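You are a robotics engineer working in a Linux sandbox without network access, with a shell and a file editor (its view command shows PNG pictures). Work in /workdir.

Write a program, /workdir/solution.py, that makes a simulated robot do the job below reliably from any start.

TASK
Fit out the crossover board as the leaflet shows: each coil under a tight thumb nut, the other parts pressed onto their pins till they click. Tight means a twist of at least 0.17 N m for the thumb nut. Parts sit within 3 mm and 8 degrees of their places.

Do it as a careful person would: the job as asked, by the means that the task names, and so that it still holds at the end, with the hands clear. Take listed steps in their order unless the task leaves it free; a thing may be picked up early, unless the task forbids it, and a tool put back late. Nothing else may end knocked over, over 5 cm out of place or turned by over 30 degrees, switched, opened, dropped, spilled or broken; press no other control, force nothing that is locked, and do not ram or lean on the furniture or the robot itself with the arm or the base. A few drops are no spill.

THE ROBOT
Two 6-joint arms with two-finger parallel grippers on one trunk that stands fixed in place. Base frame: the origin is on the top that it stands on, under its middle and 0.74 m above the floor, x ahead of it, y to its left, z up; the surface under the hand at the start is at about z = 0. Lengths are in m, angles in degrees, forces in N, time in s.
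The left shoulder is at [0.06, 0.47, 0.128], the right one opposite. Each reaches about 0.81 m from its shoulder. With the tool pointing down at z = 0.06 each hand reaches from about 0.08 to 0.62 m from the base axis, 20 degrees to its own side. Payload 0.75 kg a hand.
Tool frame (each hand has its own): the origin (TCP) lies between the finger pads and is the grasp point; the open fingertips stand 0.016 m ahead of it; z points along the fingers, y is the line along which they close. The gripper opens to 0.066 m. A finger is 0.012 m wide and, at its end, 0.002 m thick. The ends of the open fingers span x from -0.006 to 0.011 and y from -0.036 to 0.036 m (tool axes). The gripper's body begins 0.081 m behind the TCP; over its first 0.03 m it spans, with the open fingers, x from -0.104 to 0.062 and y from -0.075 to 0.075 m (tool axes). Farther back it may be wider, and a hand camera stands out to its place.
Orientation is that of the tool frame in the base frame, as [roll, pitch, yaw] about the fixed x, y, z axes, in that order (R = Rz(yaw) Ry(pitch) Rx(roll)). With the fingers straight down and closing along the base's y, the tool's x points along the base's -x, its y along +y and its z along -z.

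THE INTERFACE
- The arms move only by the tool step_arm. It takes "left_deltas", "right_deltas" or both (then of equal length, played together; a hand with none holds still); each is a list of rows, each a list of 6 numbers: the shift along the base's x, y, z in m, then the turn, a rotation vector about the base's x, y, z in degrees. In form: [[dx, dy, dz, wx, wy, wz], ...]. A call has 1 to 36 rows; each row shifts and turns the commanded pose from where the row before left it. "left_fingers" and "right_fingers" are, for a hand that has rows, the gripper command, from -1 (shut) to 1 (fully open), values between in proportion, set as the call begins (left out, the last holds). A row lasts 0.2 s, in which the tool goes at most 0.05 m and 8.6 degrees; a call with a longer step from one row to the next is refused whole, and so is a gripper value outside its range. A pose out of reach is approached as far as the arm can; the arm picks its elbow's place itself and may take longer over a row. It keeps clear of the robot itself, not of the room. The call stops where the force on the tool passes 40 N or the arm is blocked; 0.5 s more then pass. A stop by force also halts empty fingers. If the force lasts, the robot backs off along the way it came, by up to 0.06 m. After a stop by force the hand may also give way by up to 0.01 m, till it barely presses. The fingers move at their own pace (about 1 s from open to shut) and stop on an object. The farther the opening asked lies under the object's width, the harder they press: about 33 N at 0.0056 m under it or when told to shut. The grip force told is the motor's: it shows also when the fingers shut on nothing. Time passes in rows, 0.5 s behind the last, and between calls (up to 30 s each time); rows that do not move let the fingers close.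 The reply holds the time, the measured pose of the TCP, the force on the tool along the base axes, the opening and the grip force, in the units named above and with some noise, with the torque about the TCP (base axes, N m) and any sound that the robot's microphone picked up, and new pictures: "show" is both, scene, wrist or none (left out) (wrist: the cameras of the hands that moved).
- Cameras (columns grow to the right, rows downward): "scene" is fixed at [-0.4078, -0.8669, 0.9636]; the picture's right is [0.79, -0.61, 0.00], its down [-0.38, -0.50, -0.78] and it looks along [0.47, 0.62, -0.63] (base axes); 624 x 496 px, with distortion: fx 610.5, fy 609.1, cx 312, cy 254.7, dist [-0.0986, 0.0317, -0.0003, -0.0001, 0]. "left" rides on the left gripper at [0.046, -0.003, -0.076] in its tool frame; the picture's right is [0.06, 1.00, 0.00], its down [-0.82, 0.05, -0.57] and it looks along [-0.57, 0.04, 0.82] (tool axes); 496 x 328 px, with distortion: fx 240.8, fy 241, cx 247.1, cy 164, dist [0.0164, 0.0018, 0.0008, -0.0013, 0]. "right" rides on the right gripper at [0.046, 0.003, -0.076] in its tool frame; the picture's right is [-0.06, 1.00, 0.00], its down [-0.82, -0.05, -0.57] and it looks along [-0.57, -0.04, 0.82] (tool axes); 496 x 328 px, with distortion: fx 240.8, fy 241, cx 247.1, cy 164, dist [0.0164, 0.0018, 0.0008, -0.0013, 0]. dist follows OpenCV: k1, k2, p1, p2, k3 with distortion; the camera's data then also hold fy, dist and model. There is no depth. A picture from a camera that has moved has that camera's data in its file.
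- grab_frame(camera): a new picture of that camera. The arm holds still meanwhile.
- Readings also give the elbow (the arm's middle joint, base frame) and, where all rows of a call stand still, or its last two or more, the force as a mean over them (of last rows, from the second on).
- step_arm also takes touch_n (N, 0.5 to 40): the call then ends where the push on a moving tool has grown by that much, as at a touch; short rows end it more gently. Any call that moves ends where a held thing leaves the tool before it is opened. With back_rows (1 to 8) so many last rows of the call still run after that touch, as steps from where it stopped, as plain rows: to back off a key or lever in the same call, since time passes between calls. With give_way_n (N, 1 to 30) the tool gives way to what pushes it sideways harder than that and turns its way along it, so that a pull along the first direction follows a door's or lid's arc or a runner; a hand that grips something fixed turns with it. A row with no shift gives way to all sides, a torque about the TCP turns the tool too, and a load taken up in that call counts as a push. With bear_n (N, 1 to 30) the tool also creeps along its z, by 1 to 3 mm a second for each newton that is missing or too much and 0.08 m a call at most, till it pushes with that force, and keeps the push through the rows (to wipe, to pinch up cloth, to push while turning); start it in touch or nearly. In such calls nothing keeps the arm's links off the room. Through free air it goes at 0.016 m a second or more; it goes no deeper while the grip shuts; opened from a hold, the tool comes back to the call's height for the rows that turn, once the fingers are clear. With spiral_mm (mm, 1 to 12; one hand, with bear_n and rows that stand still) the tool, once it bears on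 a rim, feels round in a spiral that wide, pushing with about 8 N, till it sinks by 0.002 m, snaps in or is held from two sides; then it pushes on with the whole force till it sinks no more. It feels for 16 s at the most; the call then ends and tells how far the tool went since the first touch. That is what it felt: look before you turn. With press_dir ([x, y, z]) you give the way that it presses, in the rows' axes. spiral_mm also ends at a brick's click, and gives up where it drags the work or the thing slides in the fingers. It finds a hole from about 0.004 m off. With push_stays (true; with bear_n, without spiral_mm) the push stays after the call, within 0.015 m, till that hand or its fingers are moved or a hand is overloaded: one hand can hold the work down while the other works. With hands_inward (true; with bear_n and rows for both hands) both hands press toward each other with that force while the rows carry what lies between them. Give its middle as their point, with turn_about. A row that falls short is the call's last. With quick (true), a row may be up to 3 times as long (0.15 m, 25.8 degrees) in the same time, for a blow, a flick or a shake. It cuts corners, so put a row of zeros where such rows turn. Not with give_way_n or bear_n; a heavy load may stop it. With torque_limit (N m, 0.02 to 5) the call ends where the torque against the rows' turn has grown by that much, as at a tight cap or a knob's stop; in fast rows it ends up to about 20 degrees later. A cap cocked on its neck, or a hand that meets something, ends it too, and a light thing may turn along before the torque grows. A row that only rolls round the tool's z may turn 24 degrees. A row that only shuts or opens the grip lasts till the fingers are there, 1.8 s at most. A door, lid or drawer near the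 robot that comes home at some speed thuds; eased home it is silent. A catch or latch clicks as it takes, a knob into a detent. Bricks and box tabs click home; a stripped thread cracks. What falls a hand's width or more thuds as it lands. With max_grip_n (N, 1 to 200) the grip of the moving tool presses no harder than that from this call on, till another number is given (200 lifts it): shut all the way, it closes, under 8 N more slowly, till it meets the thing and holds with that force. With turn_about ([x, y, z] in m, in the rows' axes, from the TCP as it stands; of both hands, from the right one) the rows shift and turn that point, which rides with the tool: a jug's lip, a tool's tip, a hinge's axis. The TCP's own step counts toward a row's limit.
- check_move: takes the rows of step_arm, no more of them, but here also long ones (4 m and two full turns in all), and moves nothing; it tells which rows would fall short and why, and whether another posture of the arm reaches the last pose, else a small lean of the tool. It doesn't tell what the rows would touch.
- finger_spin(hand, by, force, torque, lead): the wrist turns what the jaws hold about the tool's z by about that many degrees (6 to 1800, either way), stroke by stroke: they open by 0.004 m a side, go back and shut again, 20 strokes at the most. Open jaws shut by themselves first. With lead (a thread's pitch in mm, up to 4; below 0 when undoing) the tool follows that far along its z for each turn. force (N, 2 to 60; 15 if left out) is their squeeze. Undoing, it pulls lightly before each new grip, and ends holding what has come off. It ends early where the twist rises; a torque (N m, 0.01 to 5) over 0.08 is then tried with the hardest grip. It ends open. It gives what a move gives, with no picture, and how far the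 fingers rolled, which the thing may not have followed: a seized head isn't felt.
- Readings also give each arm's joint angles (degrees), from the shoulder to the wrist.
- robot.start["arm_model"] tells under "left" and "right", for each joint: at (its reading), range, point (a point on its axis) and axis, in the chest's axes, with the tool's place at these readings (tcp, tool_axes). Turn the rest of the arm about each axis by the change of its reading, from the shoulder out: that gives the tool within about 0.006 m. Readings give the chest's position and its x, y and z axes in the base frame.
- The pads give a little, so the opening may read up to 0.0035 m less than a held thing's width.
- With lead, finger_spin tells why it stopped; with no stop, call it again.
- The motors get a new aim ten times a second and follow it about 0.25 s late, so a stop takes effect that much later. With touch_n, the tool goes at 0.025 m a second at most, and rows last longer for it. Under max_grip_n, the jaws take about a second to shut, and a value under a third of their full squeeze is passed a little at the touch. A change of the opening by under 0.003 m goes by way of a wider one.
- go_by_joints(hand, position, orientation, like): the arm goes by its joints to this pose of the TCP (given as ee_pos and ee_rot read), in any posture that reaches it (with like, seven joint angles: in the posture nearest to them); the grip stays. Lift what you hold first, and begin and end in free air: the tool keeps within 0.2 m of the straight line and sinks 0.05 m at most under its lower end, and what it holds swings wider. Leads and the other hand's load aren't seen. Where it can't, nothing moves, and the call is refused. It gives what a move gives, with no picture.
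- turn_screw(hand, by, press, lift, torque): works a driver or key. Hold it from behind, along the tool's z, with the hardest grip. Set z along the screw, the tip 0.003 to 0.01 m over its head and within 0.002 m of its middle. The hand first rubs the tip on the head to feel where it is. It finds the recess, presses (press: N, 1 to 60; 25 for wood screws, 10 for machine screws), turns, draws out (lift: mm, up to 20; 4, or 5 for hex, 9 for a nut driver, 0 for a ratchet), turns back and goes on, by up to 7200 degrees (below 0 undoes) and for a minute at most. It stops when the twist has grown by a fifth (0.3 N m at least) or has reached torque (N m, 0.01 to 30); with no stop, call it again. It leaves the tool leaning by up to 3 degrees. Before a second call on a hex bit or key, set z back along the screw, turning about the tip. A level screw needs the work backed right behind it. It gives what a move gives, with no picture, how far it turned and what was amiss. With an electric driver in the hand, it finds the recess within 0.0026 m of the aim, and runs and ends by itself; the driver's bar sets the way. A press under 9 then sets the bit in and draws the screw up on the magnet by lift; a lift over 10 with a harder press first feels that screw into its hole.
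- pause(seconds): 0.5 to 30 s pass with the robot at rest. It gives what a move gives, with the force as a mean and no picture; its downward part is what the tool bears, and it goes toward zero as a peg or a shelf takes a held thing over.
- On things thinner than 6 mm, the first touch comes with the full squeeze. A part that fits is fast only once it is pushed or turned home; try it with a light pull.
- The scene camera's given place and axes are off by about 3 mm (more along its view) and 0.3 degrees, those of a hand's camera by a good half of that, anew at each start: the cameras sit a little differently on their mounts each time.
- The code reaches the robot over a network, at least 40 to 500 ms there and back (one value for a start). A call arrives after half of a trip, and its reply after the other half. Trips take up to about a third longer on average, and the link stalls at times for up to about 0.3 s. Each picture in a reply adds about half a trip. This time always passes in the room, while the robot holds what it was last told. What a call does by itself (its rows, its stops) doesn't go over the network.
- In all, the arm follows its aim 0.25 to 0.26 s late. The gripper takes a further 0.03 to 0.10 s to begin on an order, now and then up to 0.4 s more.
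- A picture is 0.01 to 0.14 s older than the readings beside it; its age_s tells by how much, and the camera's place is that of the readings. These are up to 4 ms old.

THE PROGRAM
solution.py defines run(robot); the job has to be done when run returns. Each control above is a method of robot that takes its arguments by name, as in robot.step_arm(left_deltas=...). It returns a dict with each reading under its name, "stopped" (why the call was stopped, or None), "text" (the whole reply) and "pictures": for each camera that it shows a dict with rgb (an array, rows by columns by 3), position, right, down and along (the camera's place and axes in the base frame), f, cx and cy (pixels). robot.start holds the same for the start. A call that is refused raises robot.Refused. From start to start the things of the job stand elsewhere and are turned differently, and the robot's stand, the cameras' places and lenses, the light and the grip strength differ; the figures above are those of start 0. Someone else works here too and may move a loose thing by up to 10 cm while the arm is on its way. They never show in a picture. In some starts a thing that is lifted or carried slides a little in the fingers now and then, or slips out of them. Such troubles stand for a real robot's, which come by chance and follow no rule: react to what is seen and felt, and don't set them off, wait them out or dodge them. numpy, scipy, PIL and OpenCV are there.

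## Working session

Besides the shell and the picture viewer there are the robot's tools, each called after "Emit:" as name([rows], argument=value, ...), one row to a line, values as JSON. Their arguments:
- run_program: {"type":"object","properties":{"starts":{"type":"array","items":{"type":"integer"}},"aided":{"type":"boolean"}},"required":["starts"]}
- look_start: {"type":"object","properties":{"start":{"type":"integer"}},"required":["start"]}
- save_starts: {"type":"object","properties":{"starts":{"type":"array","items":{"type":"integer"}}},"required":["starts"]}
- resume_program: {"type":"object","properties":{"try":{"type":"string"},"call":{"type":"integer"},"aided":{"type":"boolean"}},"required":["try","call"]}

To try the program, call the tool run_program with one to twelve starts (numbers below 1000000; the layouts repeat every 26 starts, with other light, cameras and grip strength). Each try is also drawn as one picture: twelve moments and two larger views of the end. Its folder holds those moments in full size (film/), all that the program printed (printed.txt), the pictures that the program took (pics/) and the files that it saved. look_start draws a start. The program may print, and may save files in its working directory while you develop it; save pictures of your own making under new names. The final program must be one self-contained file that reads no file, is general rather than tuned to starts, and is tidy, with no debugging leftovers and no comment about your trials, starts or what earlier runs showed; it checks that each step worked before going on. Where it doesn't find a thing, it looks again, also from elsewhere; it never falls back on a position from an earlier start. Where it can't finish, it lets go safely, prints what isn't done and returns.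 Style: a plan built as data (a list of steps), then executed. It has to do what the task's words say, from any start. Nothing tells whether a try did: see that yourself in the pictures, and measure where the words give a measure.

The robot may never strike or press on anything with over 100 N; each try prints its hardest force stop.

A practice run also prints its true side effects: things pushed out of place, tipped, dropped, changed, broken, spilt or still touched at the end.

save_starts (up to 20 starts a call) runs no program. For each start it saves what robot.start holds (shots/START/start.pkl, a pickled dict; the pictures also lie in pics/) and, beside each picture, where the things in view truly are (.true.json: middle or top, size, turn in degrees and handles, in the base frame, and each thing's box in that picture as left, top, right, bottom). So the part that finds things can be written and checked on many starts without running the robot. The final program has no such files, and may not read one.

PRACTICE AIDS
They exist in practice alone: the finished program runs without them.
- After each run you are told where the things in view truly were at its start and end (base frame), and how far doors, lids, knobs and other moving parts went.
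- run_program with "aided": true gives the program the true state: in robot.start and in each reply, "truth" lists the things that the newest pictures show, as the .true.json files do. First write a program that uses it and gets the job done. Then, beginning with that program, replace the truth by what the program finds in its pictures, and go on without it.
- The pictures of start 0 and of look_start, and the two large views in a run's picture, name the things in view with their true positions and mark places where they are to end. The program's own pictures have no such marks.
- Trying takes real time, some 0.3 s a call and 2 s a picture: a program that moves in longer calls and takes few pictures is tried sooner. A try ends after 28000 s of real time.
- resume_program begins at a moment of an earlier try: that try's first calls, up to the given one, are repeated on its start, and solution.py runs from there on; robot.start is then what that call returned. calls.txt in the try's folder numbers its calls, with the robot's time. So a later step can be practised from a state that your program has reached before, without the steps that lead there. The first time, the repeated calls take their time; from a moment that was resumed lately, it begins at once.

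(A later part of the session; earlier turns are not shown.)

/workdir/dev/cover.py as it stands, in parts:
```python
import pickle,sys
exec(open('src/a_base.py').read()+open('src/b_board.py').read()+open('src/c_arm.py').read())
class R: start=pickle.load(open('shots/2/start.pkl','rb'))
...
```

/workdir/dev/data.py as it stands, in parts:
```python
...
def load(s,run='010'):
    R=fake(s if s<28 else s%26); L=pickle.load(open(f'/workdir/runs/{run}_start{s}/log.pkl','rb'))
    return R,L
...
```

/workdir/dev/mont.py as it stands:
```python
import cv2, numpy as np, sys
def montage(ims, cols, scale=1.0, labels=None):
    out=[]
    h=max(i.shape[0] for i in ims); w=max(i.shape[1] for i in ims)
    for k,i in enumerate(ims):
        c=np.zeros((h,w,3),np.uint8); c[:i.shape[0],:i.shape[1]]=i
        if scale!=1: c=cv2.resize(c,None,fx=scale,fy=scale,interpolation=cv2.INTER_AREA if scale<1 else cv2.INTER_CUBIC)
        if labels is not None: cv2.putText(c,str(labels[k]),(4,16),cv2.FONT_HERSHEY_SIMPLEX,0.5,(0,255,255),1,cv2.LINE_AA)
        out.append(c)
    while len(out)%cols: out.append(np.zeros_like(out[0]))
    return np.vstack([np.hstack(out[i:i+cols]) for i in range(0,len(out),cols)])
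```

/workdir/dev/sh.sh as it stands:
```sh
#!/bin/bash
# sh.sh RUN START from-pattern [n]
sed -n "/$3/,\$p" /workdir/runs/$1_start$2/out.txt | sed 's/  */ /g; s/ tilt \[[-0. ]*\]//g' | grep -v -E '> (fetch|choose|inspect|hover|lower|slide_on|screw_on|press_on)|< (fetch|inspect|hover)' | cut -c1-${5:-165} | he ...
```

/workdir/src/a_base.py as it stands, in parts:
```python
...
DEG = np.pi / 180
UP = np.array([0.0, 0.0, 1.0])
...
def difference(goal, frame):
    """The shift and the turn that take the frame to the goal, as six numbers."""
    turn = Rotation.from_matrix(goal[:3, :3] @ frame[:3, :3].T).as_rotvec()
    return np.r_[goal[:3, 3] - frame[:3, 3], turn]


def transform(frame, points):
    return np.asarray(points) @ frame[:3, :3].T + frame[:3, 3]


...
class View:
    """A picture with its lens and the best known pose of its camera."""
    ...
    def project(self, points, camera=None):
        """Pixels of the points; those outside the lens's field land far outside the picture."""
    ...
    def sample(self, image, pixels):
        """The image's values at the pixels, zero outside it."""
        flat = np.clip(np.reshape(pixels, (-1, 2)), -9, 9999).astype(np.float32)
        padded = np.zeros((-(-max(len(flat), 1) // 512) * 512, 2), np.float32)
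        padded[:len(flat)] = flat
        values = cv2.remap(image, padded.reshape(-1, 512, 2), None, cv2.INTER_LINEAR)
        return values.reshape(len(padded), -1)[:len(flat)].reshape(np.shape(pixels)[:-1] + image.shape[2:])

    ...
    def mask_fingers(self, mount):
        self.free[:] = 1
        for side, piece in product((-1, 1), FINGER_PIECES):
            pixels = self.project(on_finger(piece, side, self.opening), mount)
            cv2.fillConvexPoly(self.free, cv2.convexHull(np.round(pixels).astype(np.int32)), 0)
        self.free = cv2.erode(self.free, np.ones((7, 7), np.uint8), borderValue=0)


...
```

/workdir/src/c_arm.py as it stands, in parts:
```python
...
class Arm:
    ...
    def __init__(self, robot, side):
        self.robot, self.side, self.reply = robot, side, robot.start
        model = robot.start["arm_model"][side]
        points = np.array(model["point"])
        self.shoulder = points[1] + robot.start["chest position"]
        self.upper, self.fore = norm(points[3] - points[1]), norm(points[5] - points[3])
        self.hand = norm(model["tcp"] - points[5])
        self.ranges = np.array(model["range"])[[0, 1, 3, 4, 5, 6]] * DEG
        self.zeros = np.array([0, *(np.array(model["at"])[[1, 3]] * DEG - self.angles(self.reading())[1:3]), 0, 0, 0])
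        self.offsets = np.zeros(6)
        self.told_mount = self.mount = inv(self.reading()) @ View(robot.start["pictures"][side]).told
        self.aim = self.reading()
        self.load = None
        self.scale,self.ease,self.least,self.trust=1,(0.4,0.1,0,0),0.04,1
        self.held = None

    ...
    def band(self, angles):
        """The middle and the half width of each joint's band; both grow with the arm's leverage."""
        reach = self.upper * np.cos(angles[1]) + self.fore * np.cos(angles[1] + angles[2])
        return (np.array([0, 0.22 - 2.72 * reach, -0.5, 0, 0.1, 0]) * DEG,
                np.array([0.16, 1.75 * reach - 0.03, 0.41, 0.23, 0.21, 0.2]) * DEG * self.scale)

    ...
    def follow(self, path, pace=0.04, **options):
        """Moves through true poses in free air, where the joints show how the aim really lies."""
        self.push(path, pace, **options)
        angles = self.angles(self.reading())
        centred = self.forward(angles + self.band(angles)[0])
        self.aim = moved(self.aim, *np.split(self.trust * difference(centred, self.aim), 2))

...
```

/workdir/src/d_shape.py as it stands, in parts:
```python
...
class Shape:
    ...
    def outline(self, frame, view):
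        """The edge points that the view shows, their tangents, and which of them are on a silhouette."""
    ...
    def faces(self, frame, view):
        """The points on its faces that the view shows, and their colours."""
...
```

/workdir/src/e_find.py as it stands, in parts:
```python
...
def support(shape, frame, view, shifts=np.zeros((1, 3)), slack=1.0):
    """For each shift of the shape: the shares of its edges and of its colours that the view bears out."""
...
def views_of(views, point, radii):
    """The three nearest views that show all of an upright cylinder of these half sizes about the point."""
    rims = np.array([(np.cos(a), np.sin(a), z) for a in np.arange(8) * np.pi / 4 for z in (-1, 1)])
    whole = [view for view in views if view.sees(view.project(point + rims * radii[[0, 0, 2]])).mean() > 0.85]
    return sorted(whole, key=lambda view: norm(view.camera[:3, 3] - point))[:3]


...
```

```bash
cd /workdir; python3 - <<'E'
s=open('src/c_arm.py').read()
s=s.replace("        self.scale,self.ease,self.least,self.trust=1,(0.4,0.1,0,0),0.04,1\n","")
s=s.replace("np.array([0.16, 1.75 * reach - 0.03, 0.41, 0.23, 0.21, 0.2]) * DEG * self.scale)","np.array([0.15, 1.7 * reach - 0.03, 0.39, 0.14, 0.13, 0.12]) * DEG)")
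s=s.replace("self.ease","(0.4, 0.1, 0, 0)").replace("self.least","0.06").replace("self.trust * difference(centred, self.aim)","difference(centred, self.aim) / 2")
open('src/c_arm.py','w').write(s)
E
dev/sh.sh 011 7 "> do.*black" 70 150 | grep -v -E "^ *[0-9.]+ [0-9]+\. [lr] [0-9]+ \[|settle" ; echo; dev/sh.sh 011 1 "> do.*resis" 75 230 | grep -E "bear|in_hand|choose|find_at|settle" | head -16;  dev/sh.sh 011 5 "> do.*resis" 175 260 | grep -E "bear|choose|> do"
```

```text
 294.6 > do Step(action='press_on', name='black capacitor', place='C2')
 294.6 < choose (G(right w20 c0.2), [252.6 0.3 22. ] yaw 90.9, False)
 298.8 145. r 15 o66 [ 187.5 -204.1 120.3] t [ 2.3 -1.3] h23.5 F 2.4 3.6 2.7 Tz -0.01 w65.9 0.1 
 298.8 146. look 36
 298.8 find_at 0.96 [ 183.3 -204.6 0. ] yaw 21.6 moved [-1.5 1.6 0. ]
 298.8 > grip G(right w20 c0.2) black capacitor@[ 183.3 -204.6 0. ] yaw 21.6
 301.1 147. r 7 o31 [ 185.3 -202.5 60.7] t [0.7 0.5] h21.8 F 0.6 0.0 4.6 Tz 0.06 w30.6 0.0 
 308.5 153. r 8 {'touch_n': 10} [ 185.6 -201.7 35.9] t [0.5 1.1] h21.9 F 1.1 0.9 4.1 Tz 0.02 w30.6 0.0 
 310.8 155. r 1 {'max_grip_n': 200} o0 [ 183.7 -205.4 26.3] t [ 0. -0.1] h21.9 F -1.7 -3.2 2.1 Tz -0.02 w18.7 21.6 
 310.8 > set_down right [252.6 0.3 22. ] yaw 90.9
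 314.7 157. look 37
 314.7 in_hand [-1. -0.1 27.1] change [-1.1 -0.1 0.8 0.1 -1.3 -0. ]
 314.7 print 174 [ 1.3 0.2 -0.3 0.1 0.2 -0. ]
 321.3 163. r 3 {'touch_n': 6} [251.3 2. 55. ] t [ 0.3 -0.8] h91.2 F 1.1 5.3 0.3 Tz 0.01 w18.7 22.3 stopped in row 3 (right hand): the force on the to
 321.3 < lower 0.0057
 321.3 > release right
 322.4 164. r 1 o30 [251.4 1.8 55. ] t [ 0.3 -0.9] h90.9 F 2.8 7.7 0.0 Tz -0.01 w29.5 0.0 
 324.2 < choose (G(left w20 c0.2), [293.7 63. 22. ] yaw 90.9, True)
 336.7 167. l 25 o66 [250.5 3.7 114.5] t [-0.7 0.6] h-88.4 F -5.7 15.3 -3.9 Tz -0.03 w65.9 0.1 
 336.7 168. look 38
 336.7 > search_near [0.3 0. 0. ]
 340.8 169. l 15 o66 [313.4 13.8 189. ] t [13. 3.4] h-168.1 F -7.7 17.5 -5.9 Tz -0.07 w65.9 0.0 
 340.8 170. look 39
 344.3 171. l 13 o66 [273. 67.1 180.7] t [ 3.8 15.9] h-102.9 F 8.2 -17.5 2.7 Tz -0.05 w65.9 0.1 
 344.3 172. look 40
 348.0 173. l 14 o66 [193.4 41. 188. ] t [-11.6 10.2] h-32.9 F 0.4 -0.3 -5.2 Tz -0.01 w65.9 0.1 
 348.0 174. look 41
 351.5 175. l 13 o66 [194.5 -30.2 195.6] t [-10.7 -6.7] h32.3 F -5.0 15.9 -5.3 Tz -0.06 w65.9 0.1 
 351.5 176. look 42
 351.5 found black capacitor@[256. -1.2 21.6] yaw 3.1
 351.5 ! inspect it was no longer there
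 351.5 ! fetch it was no longer there
 351.5 ! do it was no longer there
 351.5 > recover
 351.5 > do Step(action='press_on', name='black capacitor', place='C2')
 351.5 < choose (G(left w20 c0.4), [293.7 63. 22. ] yaw 0.9, True)
 358.2 177. l 21 o66 [253.2 -5.5 126.7] t [-1.8 1. ] h-87.0 F 1.1 -2.8 3.4 Tz 0.01 w65.9 0.1 
 358.2 178. look 43
 358.2 > search_near [ 0.3 -0. 0. ]
 366.3 180. r 15 o66 [197. 32.6 182.4] t [-12. 6.9] h-32.7 F -6.4 -14.1 -4.7 Tz -0.08 w65.5 0.0 
 366.3 181. look 44
 369.8 182. r 13 o66 [200.4 -33.2 180.1] t [-14.4 -8.9] h31.9 F 5.0 12.4 1.4 Tz -0.09 w65.5 0.1 
 369.8 183. look 45
 373.6 184. r 14 o66 [269.6 -67.5 188. ] t [ 0.9 -14.7] h102.2 F 5.7 12.3 1.1 Tz 0.0 w65.5 0.0 
 373.6 185. look 46
 377.2 186. r 13 o66 [321. -19.9 193.8] t [12.8 -2.8] h167.4 F -4.6 -9.7 -2.7 Tz -0.06 w65.5 0.1 
 377.2 187. look 47
 377.2 found black capacitor@[255.7 -2.9 21.7] yaw 8.0
 377.2 ! inspect it was no longer there
 377.2 ! fetch it was no longer there
 377.2 ! do it was no longer there
 377.2 > recover

 253.2 < choose (G(right w13 c1.7), [359.3 -79.1 22. ] yaw -89.9, True)
 263.6 find_at 0.92 [ 449.3 -242.7 0.3] yaw -19.6 moved [1.2 1.7 0. ]
 266.6 settle [-1.2 -0.9 -1.8 -0.1 0.5 -0.3] -> [-0.5 -0.9 0.5 0.1 0.2 0.1] 1
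 268.2 settle [ 0. 0.4 -0.3 -0.1 -0.4 0. ] -> [ 0. 0.4 -0.3 -0.1 -0.4 0. ] 0
 273.9 in_hand [ 9.1 -0. 33.4] change [ 6.4 -0. -5.1 0.6 8. -0.2]
 280.3 settle [ 0.1 3.5 5.1 1.2 -0.4 -0.1] -> [-0.1 1.5 2.5 0.5 -0.4 0.3] 5
 294.5 149. r 2 {'bear_n': 25, 'spiral_mm': 3} [359.1 -59.1 57.8] t [ 1.1 10.9] h89.6 F -4.6 -7.6 8.1 Tz -0.07 w11.8 33.0 ['the right tool went since the first touch: [-0.0018, 0.0083, -0.0049]']
 298.0 in_hand [10.3 -0.2 32.1] change [ 1.2 -0.2 -1.3 -0.2 -4.8 0.1]
 301.7 settle [ 2.5 2.6 3.6 0.2 -0.3 -0.1] -> [-0.4 -0.5 -0.1 0.1 -0. -0.2] 2
 313.8 156. r 2 {'bear_n': 25, 'spiral_mm': 3} [364.1 -58. 39.7] t [-0.4 -0.2] h89.8 F 0.4 2.4 2.4 Tz 0.02 w11.9 33.1 stopped in row 2 (right hand): it sank and bears again, or is held from two sides; the commanded pose is now the
 317.5 in_hand [12.5 -0.7 20.4] change [ 2.1 -0.6 -11.7 0.5 -3.5 -1. ]
 320.3 settle [ 1.3 2.2 -1.5 0. -0. 0.1] -> [-0.1 0.5 0.9 0. -0. 0.1] 1
 338.3 162. r 2 {'bear_n': 25, 'spiral_mm': 3} [363.8 -62.9 40.7] t [-0.2 1.1] h88.5 F -2.0 -1.5 10.3 Tz 0.01 w11.8 32.6 ['the right tool went since the first touch: [0.0013, 0.0012, -0.0002]']
 341.9 in_hand [12.8 -0.9 18.6] change [ 0.4 -0.1 -1.7 0.7 0.1 -0.4]
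 343.5 settle [ 0.1 0. 0.2 0.1 0.1 -0. ] -> [ 0.1 0. 0.2 0.1 0.1 -0. ] 0
 361.3 167. r 2 {'bear_n': 25, 'spiral_mm': 3} [361.1 -64.3 41.1] t [-1.1 1. ] h87.9 F 3.4 5.6 13.0 Tz -0.01 w11.8 32.7 ['the right tool went since the first touch: [0.0008, 0.0007, -0.0002]']
 270.9 > do Step(action='press_on', name='cement resistor', place='R1')
 270.9 < choose (G(right w13 c4.1), [257.1 0.5 22. ] yaw -90.0, False)
 307.4 < choose (G(right w13 c1.1), [361.1 -79.6 22. ] yaw -90.0, True)
 342.5 165. r 2 {'bear_n': 25, 'spiral_mm': 3} [361.8 -76.9 60.6] t [0.4 1.9] h89.9 F 6.1 7.2 6.3 Tz -0.02 w11.6 32.8 stopped in row 2 (right hand): it sank and bears again, or is held from two sides; the commanded pose is now the measured one ['the right tool
 345.7 > do Step(action='press_on', name='black capacitor', place='C2')
 345.7 < choose (G(left w20 c0.4), [299.2 62.5 22. ] yaw 90.0, True)
 377.4 181. l 2 {'bear_n': 25, 'spiral_mm': 3} [299.2 61.9 42.9] t [0.3 1.5] h-90.3 F 1.8 -4.4 -1.8 Tz -0.04 w21.2 32.6 stopped in row 2 (left hand): it sank and bears again, or is held from two sides; the commanded pose is now the measured one ['the left tool
```

```bash
cd /workdir/dev; cat >> data.py <<'E'
def view2(e,start):
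    p=dict(start['pictures'][e['side']]); p['rgb']=cv2.imdecode(e['png'],1)
    v=View(p); v.told=e['told']; v.opening=e['opening']; v.camera=e['camera']; v.tool=e['tool']; v.mask_fingers(e['mount']); v.e=e
    return v
def views(run,s):
    L=pickle.load(open(f'/workdir/runs/{run}_start{s}/log.pkl','rb'))
    return [e for e in L if e['tag']=='view'],L[-1]
def bgr(v): return np.ascontiguousarray(v.rgb[...,::-1].astype(np.uint8))
def draw(v,shape,f,im=None,col=(0,255,0)):
    im=bgr(v) if im is None else im
    pts,_,rim=shape.outline(f,v)
    for q in v.project(transform(f,pts)): cv2.circle(im,tuple(np.round(q).astype(int).tolist()),0,col,-1)
    return im
E
python3 - <<'E'
from data import *
V,end=views('011',7); ims=[]
for n in (38,43):
    v=view2(V[n],end['start']); f=[f for nm,f,p in V[n]['parts'] if nm.startswith('black')][0]; sh=KINDS['black capacitor'].shape
    ims.append(draw(v,sh,f)); print(len(views_of([v],f[:3,3]+sh.size[2]/2*UP,sh.size/2)),support(sh,f,v))
    sp,co=sh.faces(f,v); print(np.median(v.sample(v.tints,v.project(transform(f,sp)))[co=='black'],0),np.median(v.sample(v.rgb,v.project(transform(f,sp)))[co=='black'],0))
cv2.imwrite('/workdir/v/f.png',montage(ims,2,1.3))
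E
```

```text
1 (array([0.52]), array([0.06]))
[-0.09 -0.13 -1.44] [18.33 26.06 26.37]
1 (array([0.95]), array([0.19]))
[ 0.09 -0.12 -1.27] [28.71 30.53 30.63]
```

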